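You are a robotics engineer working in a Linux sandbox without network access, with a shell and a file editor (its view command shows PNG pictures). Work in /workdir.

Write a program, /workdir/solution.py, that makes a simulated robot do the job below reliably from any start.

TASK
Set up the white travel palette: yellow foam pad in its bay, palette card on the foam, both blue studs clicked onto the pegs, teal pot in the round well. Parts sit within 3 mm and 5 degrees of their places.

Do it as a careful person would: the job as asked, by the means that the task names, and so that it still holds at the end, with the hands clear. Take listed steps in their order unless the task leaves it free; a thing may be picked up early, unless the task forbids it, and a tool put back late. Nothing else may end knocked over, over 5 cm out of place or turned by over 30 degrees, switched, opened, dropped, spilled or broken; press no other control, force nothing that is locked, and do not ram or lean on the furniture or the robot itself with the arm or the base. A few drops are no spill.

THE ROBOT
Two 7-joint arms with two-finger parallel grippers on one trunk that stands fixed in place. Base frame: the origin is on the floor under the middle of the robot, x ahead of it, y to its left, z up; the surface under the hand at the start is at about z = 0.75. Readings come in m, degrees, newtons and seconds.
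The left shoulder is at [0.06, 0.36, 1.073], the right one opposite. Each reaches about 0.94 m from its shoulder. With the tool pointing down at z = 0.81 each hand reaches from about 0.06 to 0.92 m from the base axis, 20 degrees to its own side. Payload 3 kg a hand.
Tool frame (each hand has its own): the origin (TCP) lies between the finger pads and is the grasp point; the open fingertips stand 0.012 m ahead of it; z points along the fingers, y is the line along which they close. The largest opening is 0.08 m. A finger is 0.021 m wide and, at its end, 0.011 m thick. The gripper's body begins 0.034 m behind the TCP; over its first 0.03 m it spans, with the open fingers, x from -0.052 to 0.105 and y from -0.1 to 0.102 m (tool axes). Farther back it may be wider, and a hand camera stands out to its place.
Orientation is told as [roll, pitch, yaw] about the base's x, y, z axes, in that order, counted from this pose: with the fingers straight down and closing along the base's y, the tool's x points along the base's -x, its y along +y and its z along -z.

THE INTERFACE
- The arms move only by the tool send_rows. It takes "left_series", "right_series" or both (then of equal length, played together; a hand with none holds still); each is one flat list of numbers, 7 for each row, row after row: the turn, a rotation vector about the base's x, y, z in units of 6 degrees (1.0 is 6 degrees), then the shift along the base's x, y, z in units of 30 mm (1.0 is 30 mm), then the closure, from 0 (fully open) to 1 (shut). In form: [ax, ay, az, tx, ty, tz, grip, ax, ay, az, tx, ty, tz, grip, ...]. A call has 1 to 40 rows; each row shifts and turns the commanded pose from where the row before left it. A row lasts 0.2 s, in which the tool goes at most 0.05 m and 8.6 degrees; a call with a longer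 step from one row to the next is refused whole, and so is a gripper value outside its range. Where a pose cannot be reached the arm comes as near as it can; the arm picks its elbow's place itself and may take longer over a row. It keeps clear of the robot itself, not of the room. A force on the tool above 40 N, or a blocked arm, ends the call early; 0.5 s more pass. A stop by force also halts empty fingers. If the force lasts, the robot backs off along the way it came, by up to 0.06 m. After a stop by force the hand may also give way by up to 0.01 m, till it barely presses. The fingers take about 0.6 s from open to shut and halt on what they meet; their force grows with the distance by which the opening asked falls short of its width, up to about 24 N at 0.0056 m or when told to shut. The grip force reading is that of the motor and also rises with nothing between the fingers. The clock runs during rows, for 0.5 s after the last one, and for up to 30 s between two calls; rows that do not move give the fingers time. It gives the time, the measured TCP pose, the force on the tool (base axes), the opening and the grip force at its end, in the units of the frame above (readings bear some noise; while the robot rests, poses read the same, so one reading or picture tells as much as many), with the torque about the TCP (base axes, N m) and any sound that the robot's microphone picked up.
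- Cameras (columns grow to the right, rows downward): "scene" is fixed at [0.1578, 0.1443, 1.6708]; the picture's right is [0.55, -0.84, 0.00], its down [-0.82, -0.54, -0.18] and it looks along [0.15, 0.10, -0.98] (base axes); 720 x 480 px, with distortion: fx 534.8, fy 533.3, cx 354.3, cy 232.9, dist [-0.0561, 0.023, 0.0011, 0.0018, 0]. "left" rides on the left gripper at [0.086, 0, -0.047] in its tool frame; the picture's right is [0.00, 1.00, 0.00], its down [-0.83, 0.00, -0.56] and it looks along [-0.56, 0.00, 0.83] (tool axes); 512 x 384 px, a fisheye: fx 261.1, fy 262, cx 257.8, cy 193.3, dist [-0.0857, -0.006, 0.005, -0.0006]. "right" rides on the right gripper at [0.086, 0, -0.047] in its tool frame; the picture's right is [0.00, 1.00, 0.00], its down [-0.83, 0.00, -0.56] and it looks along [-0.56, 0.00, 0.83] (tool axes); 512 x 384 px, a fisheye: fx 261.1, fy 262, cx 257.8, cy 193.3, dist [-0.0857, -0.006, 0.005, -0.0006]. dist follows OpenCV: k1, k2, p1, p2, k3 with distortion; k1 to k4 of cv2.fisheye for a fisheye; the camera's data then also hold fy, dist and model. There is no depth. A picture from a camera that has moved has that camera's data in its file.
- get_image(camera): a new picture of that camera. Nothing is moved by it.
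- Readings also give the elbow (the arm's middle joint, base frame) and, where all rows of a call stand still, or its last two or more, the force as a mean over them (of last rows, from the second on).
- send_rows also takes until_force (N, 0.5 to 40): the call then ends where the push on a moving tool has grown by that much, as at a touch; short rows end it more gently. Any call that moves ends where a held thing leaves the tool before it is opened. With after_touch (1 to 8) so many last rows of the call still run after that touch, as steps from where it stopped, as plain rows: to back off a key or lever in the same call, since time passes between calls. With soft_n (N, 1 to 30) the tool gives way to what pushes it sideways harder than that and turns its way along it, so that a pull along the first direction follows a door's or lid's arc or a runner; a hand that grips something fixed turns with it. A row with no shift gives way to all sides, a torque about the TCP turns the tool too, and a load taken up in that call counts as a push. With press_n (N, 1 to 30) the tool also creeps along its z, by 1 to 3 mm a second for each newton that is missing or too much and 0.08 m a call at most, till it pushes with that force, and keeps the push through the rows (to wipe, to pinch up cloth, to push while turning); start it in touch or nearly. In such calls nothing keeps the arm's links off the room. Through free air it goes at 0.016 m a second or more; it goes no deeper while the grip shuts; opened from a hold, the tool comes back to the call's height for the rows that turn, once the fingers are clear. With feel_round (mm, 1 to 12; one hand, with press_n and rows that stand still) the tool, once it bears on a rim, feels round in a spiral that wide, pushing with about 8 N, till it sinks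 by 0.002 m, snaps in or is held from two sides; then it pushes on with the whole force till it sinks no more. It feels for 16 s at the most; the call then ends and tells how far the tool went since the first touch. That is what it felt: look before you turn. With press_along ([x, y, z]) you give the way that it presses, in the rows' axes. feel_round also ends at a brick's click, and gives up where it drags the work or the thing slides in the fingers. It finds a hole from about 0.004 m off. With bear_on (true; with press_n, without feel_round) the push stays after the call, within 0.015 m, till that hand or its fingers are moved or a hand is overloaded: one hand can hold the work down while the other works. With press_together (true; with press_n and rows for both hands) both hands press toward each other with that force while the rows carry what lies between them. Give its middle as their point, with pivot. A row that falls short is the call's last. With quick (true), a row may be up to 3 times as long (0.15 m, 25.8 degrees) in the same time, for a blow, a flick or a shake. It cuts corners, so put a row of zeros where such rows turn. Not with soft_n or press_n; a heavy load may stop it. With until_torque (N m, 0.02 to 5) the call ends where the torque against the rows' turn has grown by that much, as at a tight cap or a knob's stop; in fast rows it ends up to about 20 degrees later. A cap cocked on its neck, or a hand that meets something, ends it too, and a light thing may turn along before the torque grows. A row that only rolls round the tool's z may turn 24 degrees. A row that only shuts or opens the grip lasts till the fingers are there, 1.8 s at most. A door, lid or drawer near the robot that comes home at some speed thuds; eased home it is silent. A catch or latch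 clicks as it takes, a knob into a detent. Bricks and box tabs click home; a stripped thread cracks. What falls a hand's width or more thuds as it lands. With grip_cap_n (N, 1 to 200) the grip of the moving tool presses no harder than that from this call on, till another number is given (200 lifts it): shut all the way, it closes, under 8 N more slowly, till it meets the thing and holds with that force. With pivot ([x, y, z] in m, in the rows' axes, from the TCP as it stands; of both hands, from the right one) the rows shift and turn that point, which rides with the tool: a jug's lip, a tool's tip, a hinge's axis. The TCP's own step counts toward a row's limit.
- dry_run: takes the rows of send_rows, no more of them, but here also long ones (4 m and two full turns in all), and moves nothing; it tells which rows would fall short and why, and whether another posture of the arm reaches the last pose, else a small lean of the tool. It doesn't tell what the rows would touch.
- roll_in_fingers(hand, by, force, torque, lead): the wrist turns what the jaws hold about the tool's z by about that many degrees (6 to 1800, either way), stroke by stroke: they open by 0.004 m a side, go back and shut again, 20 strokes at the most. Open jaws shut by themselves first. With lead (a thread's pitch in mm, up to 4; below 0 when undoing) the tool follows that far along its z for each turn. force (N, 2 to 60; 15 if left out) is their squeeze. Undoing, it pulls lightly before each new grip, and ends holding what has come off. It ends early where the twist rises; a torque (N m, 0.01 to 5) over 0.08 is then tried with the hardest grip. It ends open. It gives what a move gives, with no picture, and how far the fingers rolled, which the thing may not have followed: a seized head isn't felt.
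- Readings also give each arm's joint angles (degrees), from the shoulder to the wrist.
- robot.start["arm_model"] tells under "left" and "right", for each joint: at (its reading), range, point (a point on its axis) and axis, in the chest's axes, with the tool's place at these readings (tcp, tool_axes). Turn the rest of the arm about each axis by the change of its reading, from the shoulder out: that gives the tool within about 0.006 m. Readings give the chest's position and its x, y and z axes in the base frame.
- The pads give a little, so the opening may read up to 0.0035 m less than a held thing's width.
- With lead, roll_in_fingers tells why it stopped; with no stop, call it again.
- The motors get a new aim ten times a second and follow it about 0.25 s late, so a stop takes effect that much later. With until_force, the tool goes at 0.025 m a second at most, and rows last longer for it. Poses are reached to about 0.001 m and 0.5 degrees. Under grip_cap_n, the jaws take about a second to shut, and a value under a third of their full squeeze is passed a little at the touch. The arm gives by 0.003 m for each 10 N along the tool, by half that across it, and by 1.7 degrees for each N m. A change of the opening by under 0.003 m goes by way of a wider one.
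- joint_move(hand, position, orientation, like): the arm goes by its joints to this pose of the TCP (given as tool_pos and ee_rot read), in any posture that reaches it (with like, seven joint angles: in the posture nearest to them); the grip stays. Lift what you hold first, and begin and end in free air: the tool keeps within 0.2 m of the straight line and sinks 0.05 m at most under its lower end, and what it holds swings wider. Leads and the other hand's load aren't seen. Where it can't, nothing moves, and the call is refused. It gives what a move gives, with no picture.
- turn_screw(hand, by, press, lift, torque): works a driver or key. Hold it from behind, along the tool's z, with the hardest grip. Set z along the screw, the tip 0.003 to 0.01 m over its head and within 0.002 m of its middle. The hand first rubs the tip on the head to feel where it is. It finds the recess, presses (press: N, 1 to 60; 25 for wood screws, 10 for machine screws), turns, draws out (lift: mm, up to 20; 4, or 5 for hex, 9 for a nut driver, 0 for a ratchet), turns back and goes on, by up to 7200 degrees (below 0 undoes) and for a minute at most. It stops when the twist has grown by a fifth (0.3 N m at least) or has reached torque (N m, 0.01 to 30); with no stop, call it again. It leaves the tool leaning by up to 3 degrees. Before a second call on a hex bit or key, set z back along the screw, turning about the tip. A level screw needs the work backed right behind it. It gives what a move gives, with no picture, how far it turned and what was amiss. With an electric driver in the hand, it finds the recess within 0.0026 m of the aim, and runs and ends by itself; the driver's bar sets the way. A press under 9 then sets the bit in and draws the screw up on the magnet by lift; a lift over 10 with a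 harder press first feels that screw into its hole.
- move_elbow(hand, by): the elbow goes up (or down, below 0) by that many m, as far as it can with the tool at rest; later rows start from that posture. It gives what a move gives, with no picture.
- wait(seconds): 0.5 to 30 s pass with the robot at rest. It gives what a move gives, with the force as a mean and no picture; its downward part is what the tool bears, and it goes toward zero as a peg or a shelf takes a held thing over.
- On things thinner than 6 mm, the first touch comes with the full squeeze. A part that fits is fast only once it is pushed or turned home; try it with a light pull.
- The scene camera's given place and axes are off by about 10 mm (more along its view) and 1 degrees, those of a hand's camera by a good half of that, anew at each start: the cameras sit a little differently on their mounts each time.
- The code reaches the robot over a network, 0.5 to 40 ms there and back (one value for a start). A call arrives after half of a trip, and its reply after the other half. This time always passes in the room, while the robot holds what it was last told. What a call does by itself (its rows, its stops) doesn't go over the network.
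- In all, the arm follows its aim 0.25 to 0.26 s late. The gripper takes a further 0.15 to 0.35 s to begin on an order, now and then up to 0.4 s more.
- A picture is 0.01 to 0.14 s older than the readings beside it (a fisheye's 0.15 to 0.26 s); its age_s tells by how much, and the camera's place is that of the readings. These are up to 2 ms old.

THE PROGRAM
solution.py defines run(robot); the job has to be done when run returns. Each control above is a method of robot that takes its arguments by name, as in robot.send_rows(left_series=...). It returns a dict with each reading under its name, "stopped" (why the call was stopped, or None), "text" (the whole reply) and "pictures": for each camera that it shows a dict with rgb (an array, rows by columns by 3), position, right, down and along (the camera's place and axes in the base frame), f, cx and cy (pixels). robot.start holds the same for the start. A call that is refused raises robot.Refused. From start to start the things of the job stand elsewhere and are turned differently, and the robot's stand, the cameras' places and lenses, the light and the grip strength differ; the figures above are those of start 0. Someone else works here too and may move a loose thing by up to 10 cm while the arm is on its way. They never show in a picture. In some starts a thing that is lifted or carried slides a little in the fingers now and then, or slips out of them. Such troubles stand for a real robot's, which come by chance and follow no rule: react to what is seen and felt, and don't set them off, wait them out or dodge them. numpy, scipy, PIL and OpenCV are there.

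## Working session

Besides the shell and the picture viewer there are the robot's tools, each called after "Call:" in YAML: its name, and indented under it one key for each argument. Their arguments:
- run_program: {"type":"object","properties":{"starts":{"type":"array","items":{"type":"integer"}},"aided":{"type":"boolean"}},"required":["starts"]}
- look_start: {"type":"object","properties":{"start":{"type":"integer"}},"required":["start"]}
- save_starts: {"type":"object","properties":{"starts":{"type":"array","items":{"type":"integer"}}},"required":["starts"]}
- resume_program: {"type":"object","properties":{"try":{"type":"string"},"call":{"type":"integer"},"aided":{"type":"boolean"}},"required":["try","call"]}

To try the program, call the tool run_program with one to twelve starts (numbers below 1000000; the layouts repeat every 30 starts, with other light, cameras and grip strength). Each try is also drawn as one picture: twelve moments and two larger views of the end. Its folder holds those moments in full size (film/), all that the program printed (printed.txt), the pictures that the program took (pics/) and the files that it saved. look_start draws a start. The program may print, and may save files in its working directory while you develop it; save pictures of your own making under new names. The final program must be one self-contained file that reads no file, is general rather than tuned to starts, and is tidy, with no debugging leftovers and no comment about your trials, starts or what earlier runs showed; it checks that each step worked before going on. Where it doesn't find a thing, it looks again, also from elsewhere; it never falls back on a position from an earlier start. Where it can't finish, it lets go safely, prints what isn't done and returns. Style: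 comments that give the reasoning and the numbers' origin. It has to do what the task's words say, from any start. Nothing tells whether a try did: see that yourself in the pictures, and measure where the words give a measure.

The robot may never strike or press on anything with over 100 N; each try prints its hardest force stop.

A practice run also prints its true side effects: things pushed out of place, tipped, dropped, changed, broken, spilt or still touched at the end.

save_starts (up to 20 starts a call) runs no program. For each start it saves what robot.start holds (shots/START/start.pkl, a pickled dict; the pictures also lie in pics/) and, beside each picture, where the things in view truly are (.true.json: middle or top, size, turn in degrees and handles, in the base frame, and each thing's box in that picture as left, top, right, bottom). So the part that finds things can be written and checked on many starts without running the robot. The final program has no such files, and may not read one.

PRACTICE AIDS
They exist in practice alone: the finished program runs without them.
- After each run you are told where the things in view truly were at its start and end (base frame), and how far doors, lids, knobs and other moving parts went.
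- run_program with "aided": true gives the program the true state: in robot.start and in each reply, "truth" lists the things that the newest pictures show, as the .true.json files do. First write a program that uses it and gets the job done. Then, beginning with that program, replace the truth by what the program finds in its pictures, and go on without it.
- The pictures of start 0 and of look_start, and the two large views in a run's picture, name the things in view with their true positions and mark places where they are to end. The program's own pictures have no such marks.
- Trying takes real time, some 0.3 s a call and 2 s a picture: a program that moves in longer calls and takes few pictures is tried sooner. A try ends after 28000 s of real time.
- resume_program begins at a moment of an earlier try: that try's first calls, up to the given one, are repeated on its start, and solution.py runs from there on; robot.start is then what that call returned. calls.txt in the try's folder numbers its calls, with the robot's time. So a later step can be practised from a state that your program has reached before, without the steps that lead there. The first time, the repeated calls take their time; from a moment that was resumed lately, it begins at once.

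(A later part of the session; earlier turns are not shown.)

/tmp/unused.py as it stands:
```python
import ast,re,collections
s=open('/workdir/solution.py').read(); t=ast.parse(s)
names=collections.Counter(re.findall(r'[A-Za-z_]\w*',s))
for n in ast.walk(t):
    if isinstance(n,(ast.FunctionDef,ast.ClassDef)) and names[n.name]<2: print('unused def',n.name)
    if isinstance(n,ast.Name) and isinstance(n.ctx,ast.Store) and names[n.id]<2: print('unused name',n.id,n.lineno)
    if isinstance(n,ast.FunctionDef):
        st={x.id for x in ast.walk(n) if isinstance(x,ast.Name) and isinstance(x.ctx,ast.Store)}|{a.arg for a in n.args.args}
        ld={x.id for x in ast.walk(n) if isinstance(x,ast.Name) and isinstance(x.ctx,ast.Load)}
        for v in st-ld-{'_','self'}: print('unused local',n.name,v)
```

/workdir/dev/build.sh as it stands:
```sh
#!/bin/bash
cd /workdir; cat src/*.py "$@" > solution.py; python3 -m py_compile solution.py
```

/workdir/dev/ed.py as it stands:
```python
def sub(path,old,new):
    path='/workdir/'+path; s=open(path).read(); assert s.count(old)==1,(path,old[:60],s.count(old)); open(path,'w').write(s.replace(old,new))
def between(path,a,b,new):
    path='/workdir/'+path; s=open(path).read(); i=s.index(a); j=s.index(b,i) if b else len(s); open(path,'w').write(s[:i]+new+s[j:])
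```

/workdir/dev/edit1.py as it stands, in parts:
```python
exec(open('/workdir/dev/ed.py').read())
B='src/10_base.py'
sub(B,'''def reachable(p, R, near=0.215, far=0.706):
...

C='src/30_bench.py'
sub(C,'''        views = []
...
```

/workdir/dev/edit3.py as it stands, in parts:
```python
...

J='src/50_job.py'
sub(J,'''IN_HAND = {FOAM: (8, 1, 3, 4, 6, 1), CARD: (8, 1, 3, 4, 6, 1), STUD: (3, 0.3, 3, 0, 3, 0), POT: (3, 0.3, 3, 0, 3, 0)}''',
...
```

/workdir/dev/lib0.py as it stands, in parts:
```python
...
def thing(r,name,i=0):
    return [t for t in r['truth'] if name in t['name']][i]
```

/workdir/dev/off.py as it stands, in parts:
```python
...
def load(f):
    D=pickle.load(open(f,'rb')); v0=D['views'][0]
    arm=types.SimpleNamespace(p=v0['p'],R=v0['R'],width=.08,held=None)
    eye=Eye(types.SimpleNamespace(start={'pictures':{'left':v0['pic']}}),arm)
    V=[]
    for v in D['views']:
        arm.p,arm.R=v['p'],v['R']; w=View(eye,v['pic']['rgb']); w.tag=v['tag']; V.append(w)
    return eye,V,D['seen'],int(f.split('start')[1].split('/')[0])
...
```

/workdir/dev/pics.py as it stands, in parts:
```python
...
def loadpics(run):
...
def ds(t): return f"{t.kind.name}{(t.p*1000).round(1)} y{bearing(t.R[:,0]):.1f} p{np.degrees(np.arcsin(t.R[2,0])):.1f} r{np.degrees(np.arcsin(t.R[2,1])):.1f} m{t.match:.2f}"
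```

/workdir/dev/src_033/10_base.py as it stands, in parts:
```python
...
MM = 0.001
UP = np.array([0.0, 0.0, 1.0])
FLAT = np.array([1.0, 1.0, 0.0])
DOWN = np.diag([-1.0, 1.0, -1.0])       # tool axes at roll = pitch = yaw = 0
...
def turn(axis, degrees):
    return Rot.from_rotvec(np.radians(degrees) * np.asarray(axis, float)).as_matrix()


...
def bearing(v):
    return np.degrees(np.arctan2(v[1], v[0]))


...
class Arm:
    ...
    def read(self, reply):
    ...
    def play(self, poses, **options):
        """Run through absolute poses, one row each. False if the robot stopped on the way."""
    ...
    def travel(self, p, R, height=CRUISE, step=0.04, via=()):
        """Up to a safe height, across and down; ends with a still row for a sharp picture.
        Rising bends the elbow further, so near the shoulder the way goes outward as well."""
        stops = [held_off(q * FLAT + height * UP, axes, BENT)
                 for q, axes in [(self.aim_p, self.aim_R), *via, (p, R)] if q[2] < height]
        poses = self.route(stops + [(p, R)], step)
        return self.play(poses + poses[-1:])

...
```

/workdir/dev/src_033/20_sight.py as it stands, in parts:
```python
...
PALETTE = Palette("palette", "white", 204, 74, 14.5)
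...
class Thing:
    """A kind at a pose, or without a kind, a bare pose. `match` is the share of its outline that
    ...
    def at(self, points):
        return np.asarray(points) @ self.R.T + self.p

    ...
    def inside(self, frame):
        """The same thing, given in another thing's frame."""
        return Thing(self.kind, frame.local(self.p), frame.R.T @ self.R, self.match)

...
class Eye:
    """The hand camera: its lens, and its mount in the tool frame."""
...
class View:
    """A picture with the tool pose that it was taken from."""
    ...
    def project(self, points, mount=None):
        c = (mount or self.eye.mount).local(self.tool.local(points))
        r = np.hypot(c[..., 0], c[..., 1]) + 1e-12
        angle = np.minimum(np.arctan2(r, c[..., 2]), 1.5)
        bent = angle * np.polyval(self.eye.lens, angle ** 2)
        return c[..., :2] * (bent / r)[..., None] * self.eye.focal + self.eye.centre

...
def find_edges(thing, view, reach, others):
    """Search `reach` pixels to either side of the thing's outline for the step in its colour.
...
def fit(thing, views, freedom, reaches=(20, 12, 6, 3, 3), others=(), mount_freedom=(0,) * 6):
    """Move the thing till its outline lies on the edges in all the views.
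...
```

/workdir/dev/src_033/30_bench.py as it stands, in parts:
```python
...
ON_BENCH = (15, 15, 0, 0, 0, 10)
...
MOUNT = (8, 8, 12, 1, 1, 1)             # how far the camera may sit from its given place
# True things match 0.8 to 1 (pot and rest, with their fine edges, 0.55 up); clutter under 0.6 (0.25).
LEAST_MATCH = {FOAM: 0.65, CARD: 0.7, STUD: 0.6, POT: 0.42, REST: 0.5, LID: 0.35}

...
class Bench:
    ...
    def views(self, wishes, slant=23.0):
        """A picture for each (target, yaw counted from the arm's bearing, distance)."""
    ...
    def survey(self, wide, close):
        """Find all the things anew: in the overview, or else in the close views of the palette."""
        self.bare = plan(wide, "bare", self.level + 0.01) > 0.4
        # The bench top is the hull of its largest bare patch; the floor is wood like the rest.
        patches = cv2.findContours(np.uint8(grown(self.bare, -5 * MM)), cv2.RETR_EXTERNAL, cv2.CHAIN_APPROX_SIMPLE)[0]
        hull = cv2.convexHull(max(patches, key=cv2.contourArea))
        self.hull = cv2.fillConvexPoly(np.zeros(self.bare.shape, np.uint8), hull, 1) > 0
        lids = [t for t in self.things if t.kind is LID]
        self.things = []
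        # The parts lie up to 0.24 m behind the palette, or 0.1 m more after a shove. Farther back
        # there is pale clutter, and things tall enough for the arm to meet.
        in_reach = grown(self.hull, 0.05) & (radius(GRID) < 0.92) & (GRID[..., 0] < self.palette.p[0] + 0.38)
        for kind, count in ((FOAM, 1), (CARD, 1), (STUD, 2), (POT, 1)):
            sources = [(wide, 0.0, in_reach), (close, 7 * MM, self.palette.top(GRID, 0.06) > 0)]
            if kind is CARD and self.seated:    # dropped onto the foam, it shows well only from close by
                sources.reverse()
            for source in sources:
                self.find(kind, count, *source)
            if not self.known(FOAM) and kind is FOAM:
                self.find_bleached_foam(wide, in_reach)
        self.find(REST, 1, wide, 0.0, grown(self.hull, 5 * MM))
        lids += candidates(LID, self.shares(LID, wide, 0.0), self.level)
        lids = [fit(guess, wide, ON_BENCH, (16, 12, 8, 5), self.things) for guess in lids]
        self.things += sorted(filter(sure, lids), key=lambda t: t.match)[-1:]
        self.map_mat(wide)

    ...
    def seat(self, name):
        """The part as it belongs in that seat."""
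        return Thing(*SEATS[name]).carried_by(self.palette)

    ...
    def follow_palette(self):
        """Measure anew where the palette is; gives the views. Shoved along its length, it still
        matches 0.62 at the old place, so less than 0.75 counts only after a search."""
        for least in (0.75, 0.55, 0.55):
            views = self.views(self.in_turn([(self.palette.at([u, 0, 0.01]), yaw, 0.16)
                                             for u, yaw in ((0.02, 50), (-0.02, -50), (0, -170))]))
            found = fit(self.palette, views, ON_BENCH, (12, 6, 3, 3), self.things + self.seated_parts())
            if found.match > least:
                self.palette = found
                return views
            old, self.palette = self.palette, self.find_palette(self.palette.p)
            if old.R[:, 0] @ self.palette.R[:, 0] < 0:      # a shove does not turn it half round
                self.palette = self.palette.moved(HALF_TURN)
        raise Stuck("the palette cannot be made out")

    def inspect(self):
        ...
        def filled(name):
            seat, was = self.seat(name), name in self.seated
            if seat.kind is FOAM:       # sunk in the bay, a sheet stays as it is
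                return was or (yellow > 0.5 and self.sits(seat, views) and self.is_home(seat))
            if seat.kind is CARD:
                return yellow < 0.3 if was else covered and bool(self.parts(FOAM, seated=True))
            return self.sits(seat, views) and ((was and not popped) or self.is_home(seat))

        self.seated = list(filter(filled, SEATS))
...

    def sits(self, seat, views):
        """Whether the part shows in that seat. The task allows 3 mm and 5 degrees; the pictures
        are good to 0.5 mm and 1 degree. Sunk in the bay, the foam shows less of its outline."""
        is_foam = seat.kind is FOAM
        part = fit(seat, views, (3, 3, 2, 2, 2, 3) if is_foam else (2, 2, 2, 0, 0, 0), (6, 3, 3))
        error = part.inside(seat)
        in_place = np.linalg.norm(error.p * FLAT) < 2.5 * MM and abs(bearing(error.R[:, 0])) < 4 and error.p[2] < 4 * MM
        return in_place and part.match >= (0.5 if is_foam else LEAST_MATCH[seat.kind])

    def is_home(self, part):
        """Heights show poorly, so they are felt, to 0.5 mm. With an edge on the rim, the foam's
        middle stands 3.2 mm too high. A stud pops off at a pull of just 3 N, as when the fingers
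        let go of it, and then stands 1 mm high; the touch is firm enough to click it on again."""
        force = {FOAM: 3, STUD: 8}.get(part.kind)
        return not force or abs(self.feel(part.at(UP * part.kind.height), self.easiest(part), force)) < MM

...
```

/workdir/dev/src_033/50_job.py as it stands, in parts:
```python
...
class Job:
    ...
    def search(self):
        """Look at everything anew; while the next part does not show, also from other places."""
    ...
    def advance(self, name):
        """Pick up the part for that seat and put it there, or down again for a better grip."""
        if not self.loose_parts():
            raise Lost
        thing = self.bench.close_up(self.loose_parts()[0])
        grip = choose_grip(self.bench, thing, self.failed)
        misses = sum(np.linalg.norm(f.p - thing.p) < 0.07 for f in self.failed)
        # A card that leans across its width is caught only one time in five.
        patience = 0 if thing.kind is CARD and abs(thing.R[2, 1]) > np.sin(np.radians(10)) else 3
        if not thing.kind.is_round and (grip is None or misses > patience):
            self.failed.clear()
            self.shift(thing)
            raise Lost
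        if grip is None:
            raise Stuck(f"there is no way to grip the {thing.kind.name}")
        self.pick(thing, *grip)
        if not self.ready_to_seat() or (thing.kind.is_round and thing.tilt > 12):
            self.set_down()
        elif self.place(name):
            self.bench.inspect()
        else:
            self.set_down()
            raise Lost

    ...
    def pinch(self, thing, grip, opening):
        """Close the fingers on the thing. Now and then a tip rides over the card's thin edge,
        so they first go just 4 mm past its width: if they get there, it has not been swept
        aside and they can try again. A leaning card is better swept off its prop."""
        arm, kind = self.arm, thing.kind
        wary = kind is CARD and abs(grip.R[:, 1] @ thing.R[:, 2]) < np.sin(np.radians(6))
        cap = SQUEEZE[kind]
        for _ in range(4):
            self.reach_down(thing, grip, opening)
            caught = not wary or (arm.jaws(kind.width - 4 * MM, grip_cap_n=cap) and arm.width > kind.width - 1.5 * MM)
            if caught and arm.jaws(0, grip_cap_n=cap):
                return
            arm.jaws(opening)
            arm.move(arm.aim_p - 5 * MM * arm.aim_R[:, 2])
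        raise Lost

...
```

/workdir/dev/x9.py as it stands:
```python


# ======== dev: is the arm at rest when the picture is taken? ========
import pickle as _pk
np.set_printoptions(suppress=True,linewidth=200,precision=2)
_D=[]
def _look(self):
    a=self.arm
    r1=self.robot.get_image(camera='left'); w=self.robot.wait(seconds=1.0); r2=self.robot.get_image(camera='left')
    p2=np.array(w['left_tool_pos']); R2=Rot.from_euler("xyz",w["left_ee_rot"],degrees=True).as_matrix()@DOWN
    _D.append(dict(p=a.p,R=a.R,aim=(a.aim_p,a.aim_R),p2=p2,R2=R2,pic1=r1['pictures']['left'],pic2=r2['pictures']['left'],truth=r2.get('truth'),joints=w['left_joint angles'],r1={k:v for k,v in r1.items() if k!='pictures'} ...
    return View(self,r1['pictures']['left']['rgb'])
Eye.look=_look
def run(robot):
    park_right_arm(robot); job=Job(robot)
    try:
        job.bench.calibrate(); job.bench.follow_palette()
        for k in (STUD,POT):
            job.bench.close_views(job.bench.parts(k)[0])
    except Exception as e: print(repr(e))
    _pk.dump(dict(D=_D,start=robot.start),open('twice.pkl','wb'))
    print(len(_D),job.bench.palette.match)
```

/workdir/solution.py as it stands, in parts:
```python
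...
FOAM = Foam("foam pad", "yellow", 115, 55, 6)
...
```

```bash
cd /workdir && dev/build.sh && cat > dev/h9.py <<'EOF'
import pickle,sys,cv2,numpy as np
from scipy.spatial.transform import Rotation as Rot
np.set_printoptions(suppress=True,linewidth=200,precision=2)
for run in sys.argv[1:]:
    D=pickle.load(open(f'/workdir/runs/{run}/twice.pkl','rb'))['D']; print(run)
    for i,d in enumerate(D):
        g=[cv2.GaussianBlur(cv2.cvtColor(d[k]['rgb'],cv2.COLOR_RGB2GRAY),(0,0),1) for k in('pic1','pic2')]
        pts=cv2.goodFeaturesToTrack(g[0][:260],60,.03,8)
        q,st,_=cv2.calcOpticalFlowPyrLK(g[0],g[1],pts,None,winSize=(21,21))
        f=(q-pts)[st[:,0]>0,0]
        print(i,'age',d['pic1'].get('age_s'),'flow',np.median(f,0),'dp',(d['p2']-d['p'])*1000,'dR',Rot.from_matrix(d['R2']@d['R'].T).as_rotvec(degrees=True),'aim-p',(d['aim'][0]-d['p'])*1000,Rot.from_matrix(d['aim'][1]@d['R'].T).as_rotvec(degrees=True))
EOF
python3 dev/h9.py 035_start1032 035_start1033
```

```text
035_start1032
0 age 0.221 flow [ 0.12 -0.19] dp [-0.1  0.2  0. ] dR [-0.03 -0.1   0.  ] aim-p [-0.82  0.63 -0.13] [-0.03 -0.1   0.02]
1 age 0.208 flow [-0.02  0.31] dp [ 0.  -0.1  0.1] dR [0. 0. 0.] aim-p [-0.26  0.12  0.37] [0.   0.   0.17]
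2 age 0.203 flow [-0.03 -0.29] dp [-0.2  0.2  0.2] dR [0. 0. 0.] aim-p [-0.78 -0.34 -0.03] [-0.07 -0.19 -0.21]
3 age 0.221 flow [0.05 0.08] dp [0. 0. 0.] dR [0. 0. 0.] aim-p [-0.05  0.24 -0.02] [0.14 0.02 0.19]
4 age 0.214 flow [-0.17 -0.29] dp [0.  0.  0.2] dR [0. 0. 0.] aim-p [ 0.5  -0.15  0.37] [-0.04 -0.09 -0.12]
5 age 0.23 flow [-0.77  0.85] dp [ 0.  -0.1 -0.1] dR [ 0.  -0.   0.1] aim-p [-0.6   0.21  0.3 ] [ 0.11  0.08 -0.03]
6 age 0.232 flow [-0.01 -0.22] dp [-0.1  0.   0.1] dR [0. 0. 0.] aim-p [-0.04  0.54  0.67] [ 0.02  0.2  -0.26]
7 age 0.228 flow [0.05 0.16] dp [-0.1 -0.2  0. ] dR [-0.03 -0.09  0.  ] aim-p [-0.06  0.44  0.31] [-0.16  0.   -0.28]
8 age 0.214 flow [-0.4   0.01] dp [ 0.  -0.2 -0.1] dR [-0.  -0.  -0.1] aim-p [0.58 0.54 0.5 ] [ 0.1   0.1  -0.24]
9 age 0.212 flow [ 0.49 -0.07] dp [ 0.2 -0.2  0. ] dR [0. 0. 0.] aim-p [ 0.33 -0.04  0.7 ] [-0.03  0.1  -0.1 ]
10 age 0.224 flow [0.15 0.44] dp [0.  0.1 0. ] dR [ 0.   0.  -0.1] aim-p [0.77 1.18 0.5 ] [ 0.08  0.21 -0.  ]
11 age 0.233 flow [-0.09 -0.27] dp [0.1 0.4 0.1] dR [-0.02 -0.1  -0.  ] aim-p [0.14 1.45 1.3 ] [-0.1   0.02 -0.3 ]
12 age 0.209 flow [ 0.18 -0.14] dp [ 0.   0.2 -0.1] dR [0. 0. 0.] aim-p [0.35 0.85 0.9 ] [-0.09 -0.18 -0.34]
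13 age 0.221 flow [0.57 0.11] dp [ 0.   0.5 -0.2] dR [0. 0. 0.] aim-p [ 0.56  0.78 -0.22] [-0.28  0.06 -0.41]
14 age 0.214 flow [-0.36  0.02] dp [0.1 0.1 0.1] dR [0. 0. 0.] aim-p [ 0.13  0.62 -0.22] [ 0.09  0.03 -0.29]
15 age 0.219 flow [-0.05 -0.19] dp [ 0.  -0.1  0. ] dR [0.  0.  0.1] aim-p [ 0.34  0.23 -0.02] [-0.01 -0.1  -0.26]
16 age 0.205 flow [-0.07 -0.07] dp [0.1 0.2 0.3] dR [0. 0. 0.] aim-p [-0.13  0.42  0.62] [ 0.19 -0.06 -0.15]
17 age 0.234 flow [0.02 0.45] dp [0.1 0.2 0.1] dR [-0.1 -0.  -0.1] aim-p [0.12 1.24 0.12] [-0.11  0.2  -0.25]
18 age 0.215 flow [-0.24 -0.28] dp [0.2 0.2 0.1] dR [0. 0. 0.] aim-p [ 0.29  0.74 -0.18] [-0.36  0.01 -0.25]
19 age 0.215 flow [ 0.19 -1.1 ] dp [0.2 0.2 0.2] dR [0. 0. 0.] aim-p [0.1  1.52 0.64] [-0.21 -0.01 -0.  ]
20 age 0.23 flow [0.1  1.08] dp [ 0.   0.  -0.1] dR [ 0.  -0.   0.1] aim-p [-0.46  0.66 -0.05] [0.3  0.07 0.  ]
21 age 0.212 flow [0.81 0.  ] dp [-0.1 -0.2 -0.2] dR [0. 0. 0.] aim-p [-0.15  0.75 -0.17] [-0.09  0.04 -0.21]
035_start1033
0 age 0.225 flow [ 0.07 -0.08] dp [0.  0.3 0.1] dR [0. 0. 0.] aim-p [ 0.08 -0.07 -0.53] [0.03 0.1  0.12]
1 age 0.229 flow [-0.13  0.09] dp [ 0.   0.4 -0.1] dR [0.03 0.09 0.  ] aim-p [-0.26  1.32  0.27] [0.06 0.19 0.27]
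2 age 0.242 flow [ 0.01 -0.4 ] dp [ 0.  -0.2  0.3] dR [-0.04 -0.09 -0.  ] aim-p [0.72 0.66 0.97] [ 0.06 -0.13 -0.01]
3 age 0.25 flow [-0.1  -0.15] dp [0.  0.  0.1] dR [ 0.   0.  -0.1] aim-p [-0.04  0.43  1.18] [ 0.    0.   -0.04]
4 age 0.255 flow [-0.04 -0.28] dp [0.  0.  0.2] dR [0. 0. 0.] aim-p [-0.    1.17  0.17] [-0.13 -0.05 -0.08]
5 age 0.237 flow [-0.18  0.35] dp [ 0.  -0.1  0. ] dR [-0.   0.   0.1] aim-p [0.05 0.03 0.2 ] [0.13 0.18 0.06]
6 age 0.243 flow [ 0.13 -0.08] dp [0.1 0.1 0.1] dR [0. 0. 0.] aim-p [-0.49  0.52  1.77] [-0.01 -0.1   0.14]
7 age 0.244 flow [0.17 0.48] dp [ 0.1  0.3 -0.1] dR [-0.03 -0.09  0.1 ] aim-p [ 2.24 -0.3   0.67] [-0.16 -0.14  0.1 ]
8 age 0.23 flow [-0.15 -0.07] dp [ 0.  -0.2  0. ] dR [0. 0. 0.] aim-p [1.43 1.45 0.5 ] [0.11 0.09 0.05]
9 age 0.232 flow [-0.01 -0.05] dp [ 0.  -0.4  0. ] dR [ 0.1   0.03 -0.1 ] aim-p [-0.06 -0.08  0.8 ] [ 0.07  0.12 -0.27]
10 age 0.242 flow [0.07 0.54] dp [ 0.   0.1 -0.1] dR [0. 0. 0.] aim-p [-0.03  0.66  0.3 ] [ 0.09  0.11 -0.06]
11 age 0.251 flow [-0.15 -0.22] dp [0.1 0.2 0.1] dR [0. 0. 0.] aim-p [-0.25 -0.15  0.9 ] [-0.22 -0.05 -0.15]
12 age 0.252 flow [ 0.04 -0.21] dp [ 0.1  0.2 -0.1] dR [0. 0. 0.] aim-p [-0.41  0.93  0.25] [-0.31  0.05  0.01]
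13 age 0.225 flow [0.08 0.14] dp [0.1 0.  0. ] dR [0. 0. 0.] aim-p [-0.43 -0.57 -0.02] [-0.04 -0.14 -0.03]
14 age 0.254 flow [ 0.17 -0.41] dp [0.  0.7 0. ] dR [-0.09 -0.04  0.1 ] aim-p [-0.74 -0.06  0.08] [-0.43  0.26 -0.03]
15 age 0.227 flow [-0.16 -0.12] dp [-0.1 -0.1  0. ] dR [ 0.1  -0.02  0.1 ] aim-p [-1.12 -1.15 -0.12] [ 0.12  0.08 -0.05]
16 age 0.252 flow [-0.08  0.14] dp [0.1 0.1 0. ] dR [-0.05 -0.09  0.1 ] aim-p [-3.31 -1.52  1.09] [ 0.16 -0.32  0.07]
17 age 0.225 flow [-0.04 -0.22] dp [ 0.1  0.1 -0.1] dR [-0.  -0.  -0.1] aim-p [-0.62 -2.03 -0.61] [-0.08  0.12 -0.03]
18 age 0.232 flow [ 0.21 -0.05] dp [0.2 0.1 0. ] dR [0. 0. 0.] aim-p [-0.48 -1.04  0.7 ] [-0.03  0.09 -0.3 ]
19 age 0.227 flow [0.07 0.  ] dp [ 0.1 -0.2  0. ] dR [0. 0. 0.] aim-p [-0.6  -2.8   2.08] [-0.14 -0.42 -0.25]
20 age 0.257 flow [-0.13  0.25] dp [-0.1  0.  -0.1] dR [-0.   0.   0.1] aim-p [-0.88 -1.38  1.28] [-0.15  0.17 -0.05]
21 age 0.253 flow [-0.26  0.21] dp [0. 0. 0.] dR [ 0.  -0.   0.1] aim-p [-1.03 -1.58  0.98] [ 0.29 -0.13  0.05]
```

```bash
cd /workdir && cat dev/off.py | head -30; cat > dev/h10.py <<'EOF'
exec(open('/workdir/dev/off.py').read())
import pickle
for run,pal in (('035_start1032',(.641,.167,82)),('035_start1033',(.656,.145,-90)),('035_start1029',(.602,.209,-82))):
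    P=pickle.load(open(f'/workdir/runs/{run}/twice.pkl','rb')); D=P['D']; st=P['start']; n=len(D)-19
    tr=[t for t in D[n]['truth'] if t['name']=='travel palette'][0]
    print(run,n,np.array(tr['centre'])*1000,tr['yaw'])
    for pk,rk,ik in(('p','R','pic1'),('p2','R2','pic2'),('p2','cam','pic2')):
        arm=types.SimpleNamespace(p=np.array(st['left_tool_pos']),R=Rot.from_euler('xyz',st['left_ee_rot'],degrees=True).as_matrix()@DOWN,width=.08,held=None)
        eye=Eye(types.SimpleNamespace(start=st),arm); V=[]; m0=eye.mount
        for d in D:
            if rk=='cam':
                j=d[ik]; arm.R=Rot.from_matrix(np.array([j[k] for k in('right','down','along')]).T).as_matrix()@m0.R.T; arm.p=np.array(j['position'])-arm.R@m0.p
            else: arm.p,arm.R=d[pk],d[rk]
            V.append(View(eye,d[ik]['rgb']))
        close,wide,fol=V[n:n+4],V[n+4:n+10],V[n+10:n+13]
        g=Thing(PALETTE,[pal[0],pal[1],.75],turn(UP,pal[2]))
        p=fit(g,close,ON_BENCH,(24,24,12,6,3),mount_freedom=MOUNT); m1=p.match
        p=fit(p,close+wide,ON_BENCH,(6,3,3),mount_freedom=MOUNT)
        rms=[]
        for v in close+wide+fol:
            pts,px,out,_=find_edges(p,v,3,[]); r=np.sum((v.project(p.at(pts))-px)*out,1); rms.append(np.sqrt(np.mean(np.minimum(r**2,4))))
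        f=fit(p,fol,ON_BENCH,(12,6,3,3))
        print(' ',rk,'match %.2f %.2f follow %.2f'%(m1,p.match,f.match),(p.p*1000).round(1),(f.p*1000).round(1),'mount',(eye.mount.p*1000).round(1),np.round(rms,1))
EOF
python3 dev/h10.py
```

```text
# offline harness
import sys,glob,pickle,types,time,numpy as np,cv2
np.set_printoptions(suppress=True,linewidth=200,precision=2)
for f in sorted(glob.glob('/workdir/src/*.py')): exec(compile(open(f).read(),f,'exec'))
FILES=sorted(glob.glob('/workdir/runs/01[01]_start*/data.pkl'))
def load(f):
    D=pickle.load(open(f,'rb')); v0=D['views'][0]
    arm=types.SimpleNamespace(p=v0['p'],R=v0['R'],width=.08,held=None)
    eye=Eye(types.SimpleNamespace(start={'pictures':{'left':v0['pic']}}),arm)
    V=[]
    for v in D['views']:
        arm.p,arm.R=v['p'],v['R']; w=View(eye,v['pic']['rgb']); w.tag=v['tag']; V.append(w)
    return eye,V,D['seen'],int(f.split('start')[1].split('/')[0])
def draw(view,things,box=None,zoom=1):
    im=cv2.resize(view.rgb.astype(np.uint8),None,fx=zoom,fy=zoom,interpolation=cv2.INTER_CUBIC)
    for t in things:
        for _,pts,*_ in t.kind.edges(t.local(view.place)):
            for u in view.project(t.at(pts)): cv2.circle(im,tuple(int(round(a)) for a in (u+.5)*zoom-.5),1,(255,0,0),-1)
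    if box is not None:
        c=((view.project(things[0].middle)+.5)*zoom).astype(int); im=cv2.getRectSubPix(im,(box,box) if np.isscalar(box) else box,tuple(map(float,c)))
    return im
def show(ims,cols,out='/workdir/dev/v.png'):
    ims=list(ims)
    while len(ims)%cols: ims.append(ims[0]*0)
    cv2.imwrite(out,np.vstack([np.hstack(ims[i:i+cols]) for i in range(0,len(ims),cols)])[...,::-1])
def calibrated(f):
    eye,V,seen,n=load(f); t=seen['travel palette']
    pal=Thing(PALETTE,[t['centre'][0]+.003,t['centre'][1]-.002,.75],turn(UP,t['yaw']+1))
    pal=fit(pal,V[2:6],(20,20,0,0,0,10),(24,24,12,6,3),mount_freedom=(8,8,8,1,1,1))
    pal=fit(pal,V[1:],(20,20,0,0,0,10),(6,3,3),mount_freedom=(8,8,8,1,1,1))
035_start1032 3 [641. 167. 761.] 82.0
  R match 0.95 0.97 follow 0.88 [641.1 167.1 750. ] [640.8 167.1 750. ] mount [ 79.7  -2.  -35.7] [0.3 0.5 0.4 0.3 0.6 0.5 0.5 0.2 0.3 0.7 0.7 0.5 0.7]
  R2 match 0.96 0.99 follow 1.00 [641. 167. 750.] [640.9 167.2 750. ] mount [ 79.7  -1.4 -36. ] [0.2 0.6 0.4 0.4 0.7 0.5 0.4 0.2 0.3 0.4 0.4 0.3 0.4]
  cam match 0.96 0.99 follow 1.00 [640.3 166.9 750. ] [640.3 167.  750. ] mount [ 80.4  -1.8 -35.8] [0.4 0.5 0.4 0.3 0.7 0.5 0.4 0.2 0.2 0.5 0.3 0.3 0.5]
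035_start1033 3 [656. 145. 761.] -90.0
  R match 1.00 0.99 follow 0.92 [655.8 144.9 750. ] [655.7 144.8 750. ] mount [ 87.1  -0.8 -45.7] [0.2 0.3 0.4 0.4 0.2 0.4 0.3 0.2 0.2 nan 0.4 1.  0.2]
  R2 match 1.00 0.99 follow 1.00 [655.9 144.9 750. ] [655.8 144.9 750. ] mount [ 87.   -1.  -45.8] [0.2 0.3 0.4 0.4 0.4 0.5 0.4 0.2 0.1 nan 0.3 0.3 0.2]
  cam match 1.00 0.99 follow 1.00 [654.7 145.2 750. ] [654.6 145.1 750. ] mount [ 87.8  -0.8 -45.3] [0.3 0.1 0.2 0.4 0.2 0.6 0.4 0.1 0.2 nan 0.4 0.3 0.4]
035_start1029 1 [602. 209. 761.] -82.0
  R match 1.00 1.00 follow 0.96 [602.2 208.4 750. ] [601.9 208.4 750. ] mount [ 82.6   2.  -45.4] [0.2 0.2 0.3 0.3 0.3 0.4 0.3 0.2 0.2 0.4 0.7 0.5 0.3]
  R2 match 1.00 0.99 follow 0.95 [602.1 208.4 750. ] [602.  208.5 750. ] mount [ 82.9   2.2 -45.5] [0.2 0.2 0.3 0.4 0.5 0.5 0.4 0.3 0.1 0.3 0.7 0.4 0.4]
  cam match 1.00 1.00 follow 0.95 [601.1 208.7 750. ] [601.1 208.4 750. ] mount [ 83.1   2.1 -45.3] [0.2 0.2 0.2 0.4 0.2 0.5 0.4 0.2 0.2 0.4 0.7 0.4 0.4]
numpy/_core/fromnumeric.py:3860: RuntimeWarning: Mean of empty slice.
  return _methods._mean(a, axis=axis, dtype=dtype,
numpy/_core/_methods.py:144: RuntimeWarning: invalid value encountered in scalar divide
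  ret = ret.dtype.type(ret / rcount)
```

```bash
cd /workdir && cat > dev/h11.py <<'EOF'
exec(open('/workdir/dev/pics.py').read())
import warnings; warnings.simplefilter('ignore')
P=pickle.load(open('/workdir/runs/035_start1032/twice.pkl','rb')); D=P['D']; st=P['start']; n=3
arm,eye,V=loadpics('034_start1032'); m0=eye.mount; W=[]
for d in D:
    j=d['pic2']; arm.R=Rot.from_matrix(np.array([j[k] for k in('right','down','along')]).T).as_matrix()@m0.R.T; arm.p=np.array(j['position'])-arm.R@m0.p
    W.append(View(eye,j['rgb']))
g=Thing(PALETTE,[.641,.167,.75],turn(UP,82))
p=fit(g,W[3:7],ON_BENCH,(24,24,12,6,3),mount_freedom=MOUNT); p=fit(p,W[3:16],ON_BENCH,(6,3,3),mount_freedom=MOUNT); print(ds(p),eye.mount.p*1000)
ks=sorted(V)
for k in ks[3:13]+[415,417,419,429,431,433,437,439,441]:
    f=fit(p,[V[k]],(5,5,0,0,0,3),(6,3,3)); e=f.inside(p); print(k,(e.p*1000).round(1),round(bearing(e.R[:,0]),2),round(f.match,2))
print()
for v in W[3:16]:
    f=fit(p,[v],(5,5,0,0,0,3),(6,3,3)); e=f.inside(p); print((e.p*1000).round(1),round(bearing(e.R[:,0]),2),round(f.match,2))
EOF
python3 dev/h11.py; sed -n 1,24p runs/035_start1032/calls.txt
```

```text
palette[640.3 166.9 750. ] y81.9 p0.0 r0.0 m0.99 [ 80.09  -1.41 -35.34]
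11 [-0.3 -1.   0. ] 0.17 1.0
14 [0.2 0.3 0. ] -0.35 0.92
16 [0.2 1.2 0. ] 0.12 1.0
19 [ 0. -0.  0.] 0.05 1.0
21 [-0.6  0.4  0. ] 0.26 0.97
24 [1.1 0.1 0. ] 0.09 1.0
26 [ 0.2 -0.2  0. ] 0.1 1.0
29 [-0.4 -0.4  0. ] 0.02 0.63
31 [-1.6 -0.   0. ] 0.1 1.0
33 [-1.1  0.   0. ] 0.03 0.68
415 [-0.7  1.   0. ] 0.42 0.94
417 [-0.9  1.   0. ] 0.45 0.91
419 [-0.6  0.9  0. ] 0.48 0.93
429 [-0.7  0.8  0. ] 0.67 0.88
431 [-1.1  0.8  0. ] 0.27 0.91
433 [-0.2  0.9  0. ] 0.36 0.94
437 [0.8 0.4 0. ] 0.39 0.94
439 [-1.1  0.9  0. ] 0.54 0.91
441 [-0.5  0.9  0. ] 0.61 0.92

[0.3 0.  0. ] 0.02 1.0
[0.1 0.  0. ] -0.01 0.9
[-0.6 -0.1  0. ] -0.02 1.0
[-0.1 -0.   0. ] 0.01 1.0
[-0.7  0.   0. ] 0.11 0.97
[ 0.2 -0.1  0. ] 0.03 1.0
[-0.3  0.1  0. ] 0.03 1.0
[ 0.3 -0.3  0. ] 0.03 0.63
[-0.2 -0.1  0. ] 0.09 1.0
[-0.5 -0.1  0. ] 0.08 0.7
[-0. -0.  0.] 0.05 1.0
[0.  0.1 0. ] -0.01 1.0
[0.1 0.  0. ] -0.17 1.0
1 3.1 s send_rows
2 5.5 s send_rows
3 5.5 s get_image
4 7.0 s wait
5 7.0 s get_image
6 9.9 s send_rows
7 9.9 s get_image
8 11.4 s wait
9 11.4 s get_image
10 15.3 s send_rows
11 15.3 s get_image
12 16.9 s wait
13 16.9 s get_image
14 21.0 s send_rows
15 21.0 s get_image
16 22.5 s wait
17 22.5 s get_image
18 25.8 s send_rows
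19 25.8 s get_image
20 27.4 s wait
21 27.4 s get_image
22 30.7 s send_rows
23 30.7 s get_image
24 32.2 s wait
```

```bash
cd /workdir && cat > dev/edit5.py <<'EOF'
exec(open('/workdir/dev/ed.py').read())
sub('src/10_base.py','''        """Up to a safe height, across and down; ends with a still row for a sharp picture.
        Rising bends the elbow further, so near the shoulder the way goes outward as well."""
''','''        """Up to a safe height, across and down. Rising bends the elbow further, so near the shoulder
        the way goes outward as well. A second of still rows follows: the arm is 0.25 s late and
        sways on by up to 1 mm, and a picture is as much as 0.26 s older than the pose read with it."""
''')
sub('src/10_base.py','return self.play(poses + poses[-1:])','return self.play(poses + 5 * poses[-1:])')
sub('src/30_bench.py','''# True things match 0.8 to 1 (pot and rest, with their fine edges, 0.55 up); clutter under 0.6 (0.25).
''','''# Clutter may pass for two sides of a sheet, 0.6 of its outline. The fine edges of the pot and the rest,
# and the lid's faint ones, show only in part, but clutter hardly has their colours.
''')
sub('src/30_bench.py','''        """Measure anew where the palette is; gives the views. Shoved along its length, it still
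        matches 0.62 at the old place, so less than 0.75 counts only after a search."""
''','''        """Measure anew where the palette is; gives the views. Its long sides, 0.62 of the outline,
        still match after a shove along them, so less than 0.75 counts only after a search."""
''')
sub('src/30_bench.py','''        # The parts lie up to 0.24 m behind the palette, or 0.1 m more after a shove. Farther back
        # there is pale clutter, and things tall enough for the arm to meet.
''','''        # The work area reaches 0.28 m behind the palette, and a shove adds 0.1 m. Farther back
        # there is pale clutter, and things tall enough for the arm to meet.
''')
sub('src/30_bench.py','''                return was or (yellow > 0.5 and self.sits(seat, views) and self.is_home(seat))
''','''                # and shows less of its outline
                return was or (yellow > 0.5 and self.sits(seat, views, 0.5) and self.is_home(seat))
''')
sub('src/30_bench.py','''            if seat.kind is FOAM:       # sunk in the bay, a sheet stays as it is
                # and shows less of its outline
''','''            if seat.kind is FOAM:       # sunk in the bay, it shows less of its outline, but stays as it is
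''')
sub('src/30_bench.py','''            return self.sits(seat, views) and ((was and not popped) or self.is_home(seat))
''','''            if was and not popped:      # it only has to be there still, and others may now hide some of it
                return self.sits(seat, views, LEAST_MATCH[seat.kind] * 2 / 3)
            return self.sits(seat, views, LEAST_MATCH[seat.kind]) and self.is_home(seat)
''')
between('src/30_bench.py','    def sits(self, seat, views):','    def is_home','''    def sits(self, seat, views, least):
        """Whether the part shows in that seat, with at least that match. The task allows 3 mm
        and 5 degrees; the pictures are good to 0.5 mm and 1 degree."""
        part = fit(seat, views, (3, 3, 2, 2, 2, 3) if seat.kind is FOAM else (2, 2, 2, 0, 0, 0), (6, 3, 3))
        error = part.inside(seat)
        in_place = np.linalg.norm(error.p * FLAT) < 2.5 * MM and abs(bearing(error.R[:, 0])) < 4 and error.p[2] < 4 * MM
        return in_place and part.match >= least

''')
sub('src/50_job.py','''        # A card that leans across its width is caught only one time in five.
''','''        # If a card leans across its width, the pads pass over its low edge, so one miss is enough.
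''')
sub('src/50_job.py','''        """Close the fingers on the thing. Now and then a tip rides over the card's thin edge,
        so they first go just 4 mm past its width: if they get there, it has not been swept
        aside and they can try again. A leaning card is better swept off its prop."""
''','''        """Close the fingers on the thing. A tip may ride over the card's thin edge, so they
        first go just 4 mm past its width: if they get there, it has not been swept aside
        and they can try again. A leaning card is better swept off its prop."""
''')
EOF
python3 dev/edit5.py && dev/build.sh && diff -r dev/src_033 src; awk 'length>120' solution.py; python3 /tmp/unused.py; dev/build.sh dev/x9.py
```

```text
diff -r dev/src_033/10_base.py src/10_base.py
186,187c186,188
<         """Up to a safe height, across and down; ends with a still row for a sharp picture.
<         Rising bends the elbow further, so near the shoulder the way goes outward as well."""
---
>         """Up to a safe height, across and down. Rising bends the elbow further, so near the shoulder
>         the way goes outward as well. A second of still rows follows: the arm is 0.25 s late and
>         sways on by up to 1 mm, and a picture is as much as 0.26 s older than the pose read with it."""
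191c192
<         return self.play(poses + poses[-1:])
---
>         return self.play(poses + 5 * poses[-1:])
diff -r dev/src_033/30_bench.py src/30_bench.py
20c20,21
< # True things match 0.8 to 1 (pot and rest, with their fine edges, 0.55 up); clutter under 0.6 (0.25).
---
> # Clutter may pass for two sides of a sheet, 0.6 of its outline. The fine edges of the pot and the rest,
> # and the lid's faint ones, show only in part, but clutter hardly has their colours.
151c152
<         # The parts lie up to 0.24 m behind the palette, or 0.1 m more after a shove. Farther back
---
>         # The work area reaches 0.28 m behind the palette, and a shove adds 0.1 m. Farther back
274,275c275,276
<         """Measure anew where the palette is; gives the views. Shoved along its length, it still
<         matches 0.62 at the old place, so less than 0.75 counts only after a search."""
---
>         """Measure anew where the palette is; gives the views. Its long sides, 0.62 of the outline,
>         still match after a shove along them, so less than 0.75 counts only after a search."""
299,300c300,301
<             if seat.kind is FOAM:       # sunk in the bay, a sheet stays as it is
<                 return was or (yellow > 0.5 and self.sits(seat, views) and self.is_home(seat))
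---
>             if seat.kind is FOAM:       # sunk in the bay, it shows less of its outline, but stays as it is
>                 return was or (yellow > 0.5 and self.sits(seat, views, 0.5) and self.is_home(seat))
303c304,306
<             return self.sits(seat, views) and ((was and not popped) or self.is_home(seat))
---
>             if was and not popped:      # it only has to be there still, and others may now hide some of it
>                 return self.sits(seat, views, LEAST_MATCH[seat.kind] * 2 / 3)
>             return self.sits(seat, views, LEAST_MATCH[seat.kind]) and self.is_home(seat)
315,319c318,321
<     def sits(self, seat, views):
<         """Whether the part shows in that seat. The task allows 3 mm and 5 degrees; the pictures
<         are good to 0.5 mm and 1 degree. Sunk in the bay, the foam shows less of its outline."""
<         is_foam = seat.kind is FOAM
<         part = fit(seat, views, (3, 3, 2, 2, 2, 3) if is_foam else (2, 2, 2, 0, 0, 0), (6, 3, 3))
---
>     def sits(self, seat, views, least):
>         """Whether the part shows in that seat, with at least that match. The task allows 3 mm
>         and 5 degrees; the pictures are good to 0.5 mm and 1 degree."""
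>         part = fit(seat, views, (3, 3, 2, 2, 2, 3) if seat.kind is FOAM else (2, 2, 2, 0, 0, 0), (6, 3, 3))
322c324
<         return in_place and part.match >= (0.5 if is_foam else LEAST_MATCH[seat.kind])
---
>         return in_place and part.match >= least
diff -r dev/src_033/50_job.py src/50_job.py
63c63
<         # A card that leans across its width is caught only one time in five.
---
>         # If a card leans across its width, the pads pass over its low edge, so one miss is enough.
108,110c108,110
<         """Close the fingers on the thing. Now and then a tip rides over the card's thin edge,
<         so they first go just 4 mm past its width: if they get there, it has not been swept
<         aside and they can try again. A leaning card is better swept off its prop."""
---
>         """Close the fingers on the thing. A tip may ride over the card's thin edge, so they
>         first go just 4 mm past its width: if they get there, it has not been swept aside
>         and they can try again. A leaning card is better swept off its prop."""
unused def run
unused local edges eye
unused local edges eye
unused local edges eye
```

Call:
run_program:
  starts: [1032]
  aided: true

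```text
start 1032: the program ran to its end; ended at 173 s after 106 calls; force stops 0; side effects: none; picture: runs/036_start1032/film.png
truly, at the start (base frame, m): travel palette middle [0.641, 0.167, 0.761], turned 82.0 degrees; yellow foam pad middle [0.819, 0.229, 0.76], turned 85.0 degrees; palette card middle [0.841, 0.285, 0.761], turned -177.0 degrees; teal water pot middle [0.775, 0.049, 0.765], turned 75.0 degrees; blue press stud middle [0.673, 0.305, 0.757], turned 113.0 degrees; blue press stud middle [0.779, 0.134, 0.757], turned 179.0 degrees; model barrel middle [0.878, -0.012, 0.77], turned -90.0 degrees; model crate middle [0.9, -0.085, 0.767], turned -78.0 degrees; bottle cap middle [0.895, -0.265, 0.808], turned -82.0 degrees; model altar middle [0.915, 0.09, 0.766], turned -118.0 degrees; work mat middle [0.945, 0.01, 0.751], turned -90.0 degrees; model wall middle [0.975, 0.012, 0.77], turned -66.0 degrees; light flesh paint bottle middle [0.895, -0.265, 0.784], turned -82.0 degrees; model pillar middle [1.01, -0.075, 0.779], turned -65.0 degrees; model tower middle [1.005, 0.105, 0.788], turned -90.0 degrees; round battlement middle [0.49, 0.628, 0.749], turned 0.0 degrees
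truly, at the end (base frame, m): travel palette middle [0.641, 0.167, 0.761], turned 82.0 degrees; yellow foam pad middle [0.819, 0.229, 0.76], turned 85.0 degrees; palette card middle [0.841, 0.285, 0.761], turned -177.0 degrees; teal water pot middle [0.775, 0.049, 0.765], turned 75.0 degrees; blue press stud middle [0.673, 0.305, 0.757], turned 113.0 degrees; blue press stud middle [0.779, 0.134, 0.757], turned 179.0 degrees; model barrel middle [0.878, -0.012, 0.77], turned -90.0 degrees; model altar middle [0.915, 0.09, 0.766], turned -118.0 degrees; work mat middle [0.945, 0.01, 0.751], turned -90.0 degrees; model crate middle [0.9, -0.085, 0.767], turned -78.0 degrees; model wall middle [0.975, 0.012, 0.77], turned -66.0 degrees; model tower middle [1.005, 0.105, 0.788], turned -90.0 degrees; model pillar middle [1.01, -0.075, 0.779], turned -65.0 degrees; pad rest middle [0.7, 0.392, 0.757], turned -90.0 degrees; bottle cap middle [0.895, -0.265, 0.808], turned -82.0 degrees; light flesh paint bottle middle [0.895, -0.265, 0.784], turned -82.0 degrees
25 1.0
```

```bash
cd /workdir && dev/build.sh && python3 dev/h9.py 036_start1032 | cut -c1-100; sed -n 1,30p runs/036_start1032/calls.txt | tr '\n' ';'
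```

```text
036_start1032
0 age 0.229 flow [0.02 0.04] dp [0. 0. 0.] dR [0. 0. 0.] aim-p [-0.82  0.43 -0.33] [-0.16  0.16 -0.3
1 age 0.22 flow [ 0.01 -0.01] dp [0. 0. 0.] dR [0. 0. 0.] aim-p [-0.16  0.42  0.17] [-0.16  0.16 -0.
2 age 0.226 flow [-0.05 -0.06] dp [ 0.   0.  -0.1] dR [0. 0. 0.] aim-p [-0.48 -0.84  0.17] [ 0.19 -0
3 age 0.224 flow [-0.04  0.05] dp [-0.1  0.   0. ] dR [0.06 0.08 0.  ] aim-p [-0.02  0.22  0.48] [ 0
4 age 0.205 flow [ 0.34 -0.49] dp [0. 0. 0.] dR [0. 0. 0.] aim-p [-0.29 -0.26  0.47] [-0.07 -0.19 -0
5 age 0.23 flow [0.03 0.01] dp [0. 0. 0.] dR [0. 0. 0.] aim-p [-0.76  0.68  0.6 ] [-0.01 -0.1  -0.2 
6 age 0.21 flow [-0.05  0.01] dp [0. 0. 0.] dR [0. 0. 0.] aim-p [0.31 0.49 0.87] [-0.1   0.01 -0.02]
7 age 0.221 flow [-0.02 -0.01] dp [0. 0. 0.] dR [0. 0. 0.] aim-p [0.85 0.36 0.51] [-0.19 -0.09 -0.07
8 age 0.215 flow [-0.02 -0.02] dp [ 0.  -0.1  0. ] dR [0. 0. 0.] aim-p [0.79 0.46 1.1 ] [0.1  0.1  0
9 age 0.232 flow [-0.01  0.05] dp [0. 0. 0.] dR [0. 0. 0.] aim-p [0.34 0.38 0.5 ] [-0.03  0.1   0.19
10 age 0.219 flow [ 0.03 -0.02] dp [0. 0. 0.] dR [0. 0. 0.] aim-p [0.48 0.7  0.4 ] [ 0.09  0.11 -0.0
11 age 0.216 flow [-0.    0.02] dp [ 0.   0.  -0.1] dR [0. 0. 0.] aim-p [0.65 1.17 0.2 ] [ 0.    0. 
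12 age 0.233 flow [ 0.02 -0.05] dp [ 0.   0.  -0.1] dR [0. 0. 0.] aim-p [0.46 0.67 0.8 ] [ 0.04 -0.1
13 age 0.208 flow [-0.   -0.08] dp [ 0.   0.  -0.1] dR [-0.07  0.07 -0.  ] aim-p [-0.08  1.4   1.19]
14 age 0.222 flow [ 0.06 -0.01] dp [ 0.  -0.1  0. ] dR [0. 0. 0.] aim-p [0.44 1.74 0.9 ] [-0.1  -0.0
15 age 0.211 flow [-0.   -0.01] dp [0. 0. 0.] dR [0. 0. 0.] aim-p [0.54 1.12 0.38] [ 0.01  0.1  -0.1
16 age 0.229 flow [-0.03  0.04] dp [0. 0. 0.] dR [0. 0. 0.] aim-p [1.   0.61 0.28] [-0.14  0.03 -0.2
17 age 0.21 flow [0.03 0.05] dp [0. 0. 0.] dR [0. 0. 0.] aim-p [ 1.39  0.96 -0.12] [ 0.06  0.13 -0.4
18 age 0.213 flow [-0.04 -0.03] dp [-0.1 -0.1  0. ] dR [0. 0. 0.] aim-p [0.74 0.48 0.58] [-0.01 -0.1
19 age 0.217 flow [ 0.02 -0.  ] dp [0. 0. 0.] dR [0. 0. 0.] aim-p [0.84 1.42 1.1 ] [ 0.1  -0.03 -0.1
20 age 0.208 flow [ 0.03 -0.01] dp [ 0.   0.  -0.1] dR [0. 0. 0.] aim-p [0.58 0.74 0.1 ] [ 0.1   0. 
21 age 0.221 flow [ 0.   -0.01] dp [0.  0.  0.1] dR [0. 0. 0.] aim-p [1.16 0.94 0.  ] [ 0.03  0.14 -
22 age 0.216 flow [ 0.02 -0.04] dp [0. 0. 0.] dR [0. 0. 0.] aim-p [1.3  1.25 0.8 ] [-0.12  0.04 -0.2
23 age 0.229 flow [0.07 0.09] dp [0. 0. 0.] dR [0. 0. 0.] aim-p [1.31 0.61 0.31] [ 0.    0.09 -0.34]
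24 age 0.219 flow [-0.08  0.01] dp [0. 0. 0.] dR [0. 0. 0.] aim-p [1.26 0.62 0.59] [ 0.    0.   -0.0
1 3.2 s send_rows;2 6.3 s send_rows;3 6.3 s get_image;4 7.8 s wait;5 7.8 s get_image;6 11.8 s send_rows;7 11.8 s get_image;8 13.4 s wait;9 13.4 s get_image;10 18.8 s send_rows;11 18.8 s get_image;12 20.3 s wait;13 20.3 s get_image;14 25.8 s send_rows;15 25.8 s get_image;16 27.3 s wait;17 27.3 s get_image;18 31.4 s send_rows;19 31.4 s get_image;20 32.9 s wait;21 32.9 s get_image;22 37.1 s send_rows;23 37.1 s get_image;24 38.6 s wait;25 38.6 s get_image;26 42.9 s send_rows;27 42.9 s get_image;28 44.5 s wait;29 44.5 s get_image;30 48.6 s send_rows;
```

```bash
cd /workdir && cat src/*.py | cmp - solution.py && echo pure && cp -r src dev/src_037
```

```text
pure
```

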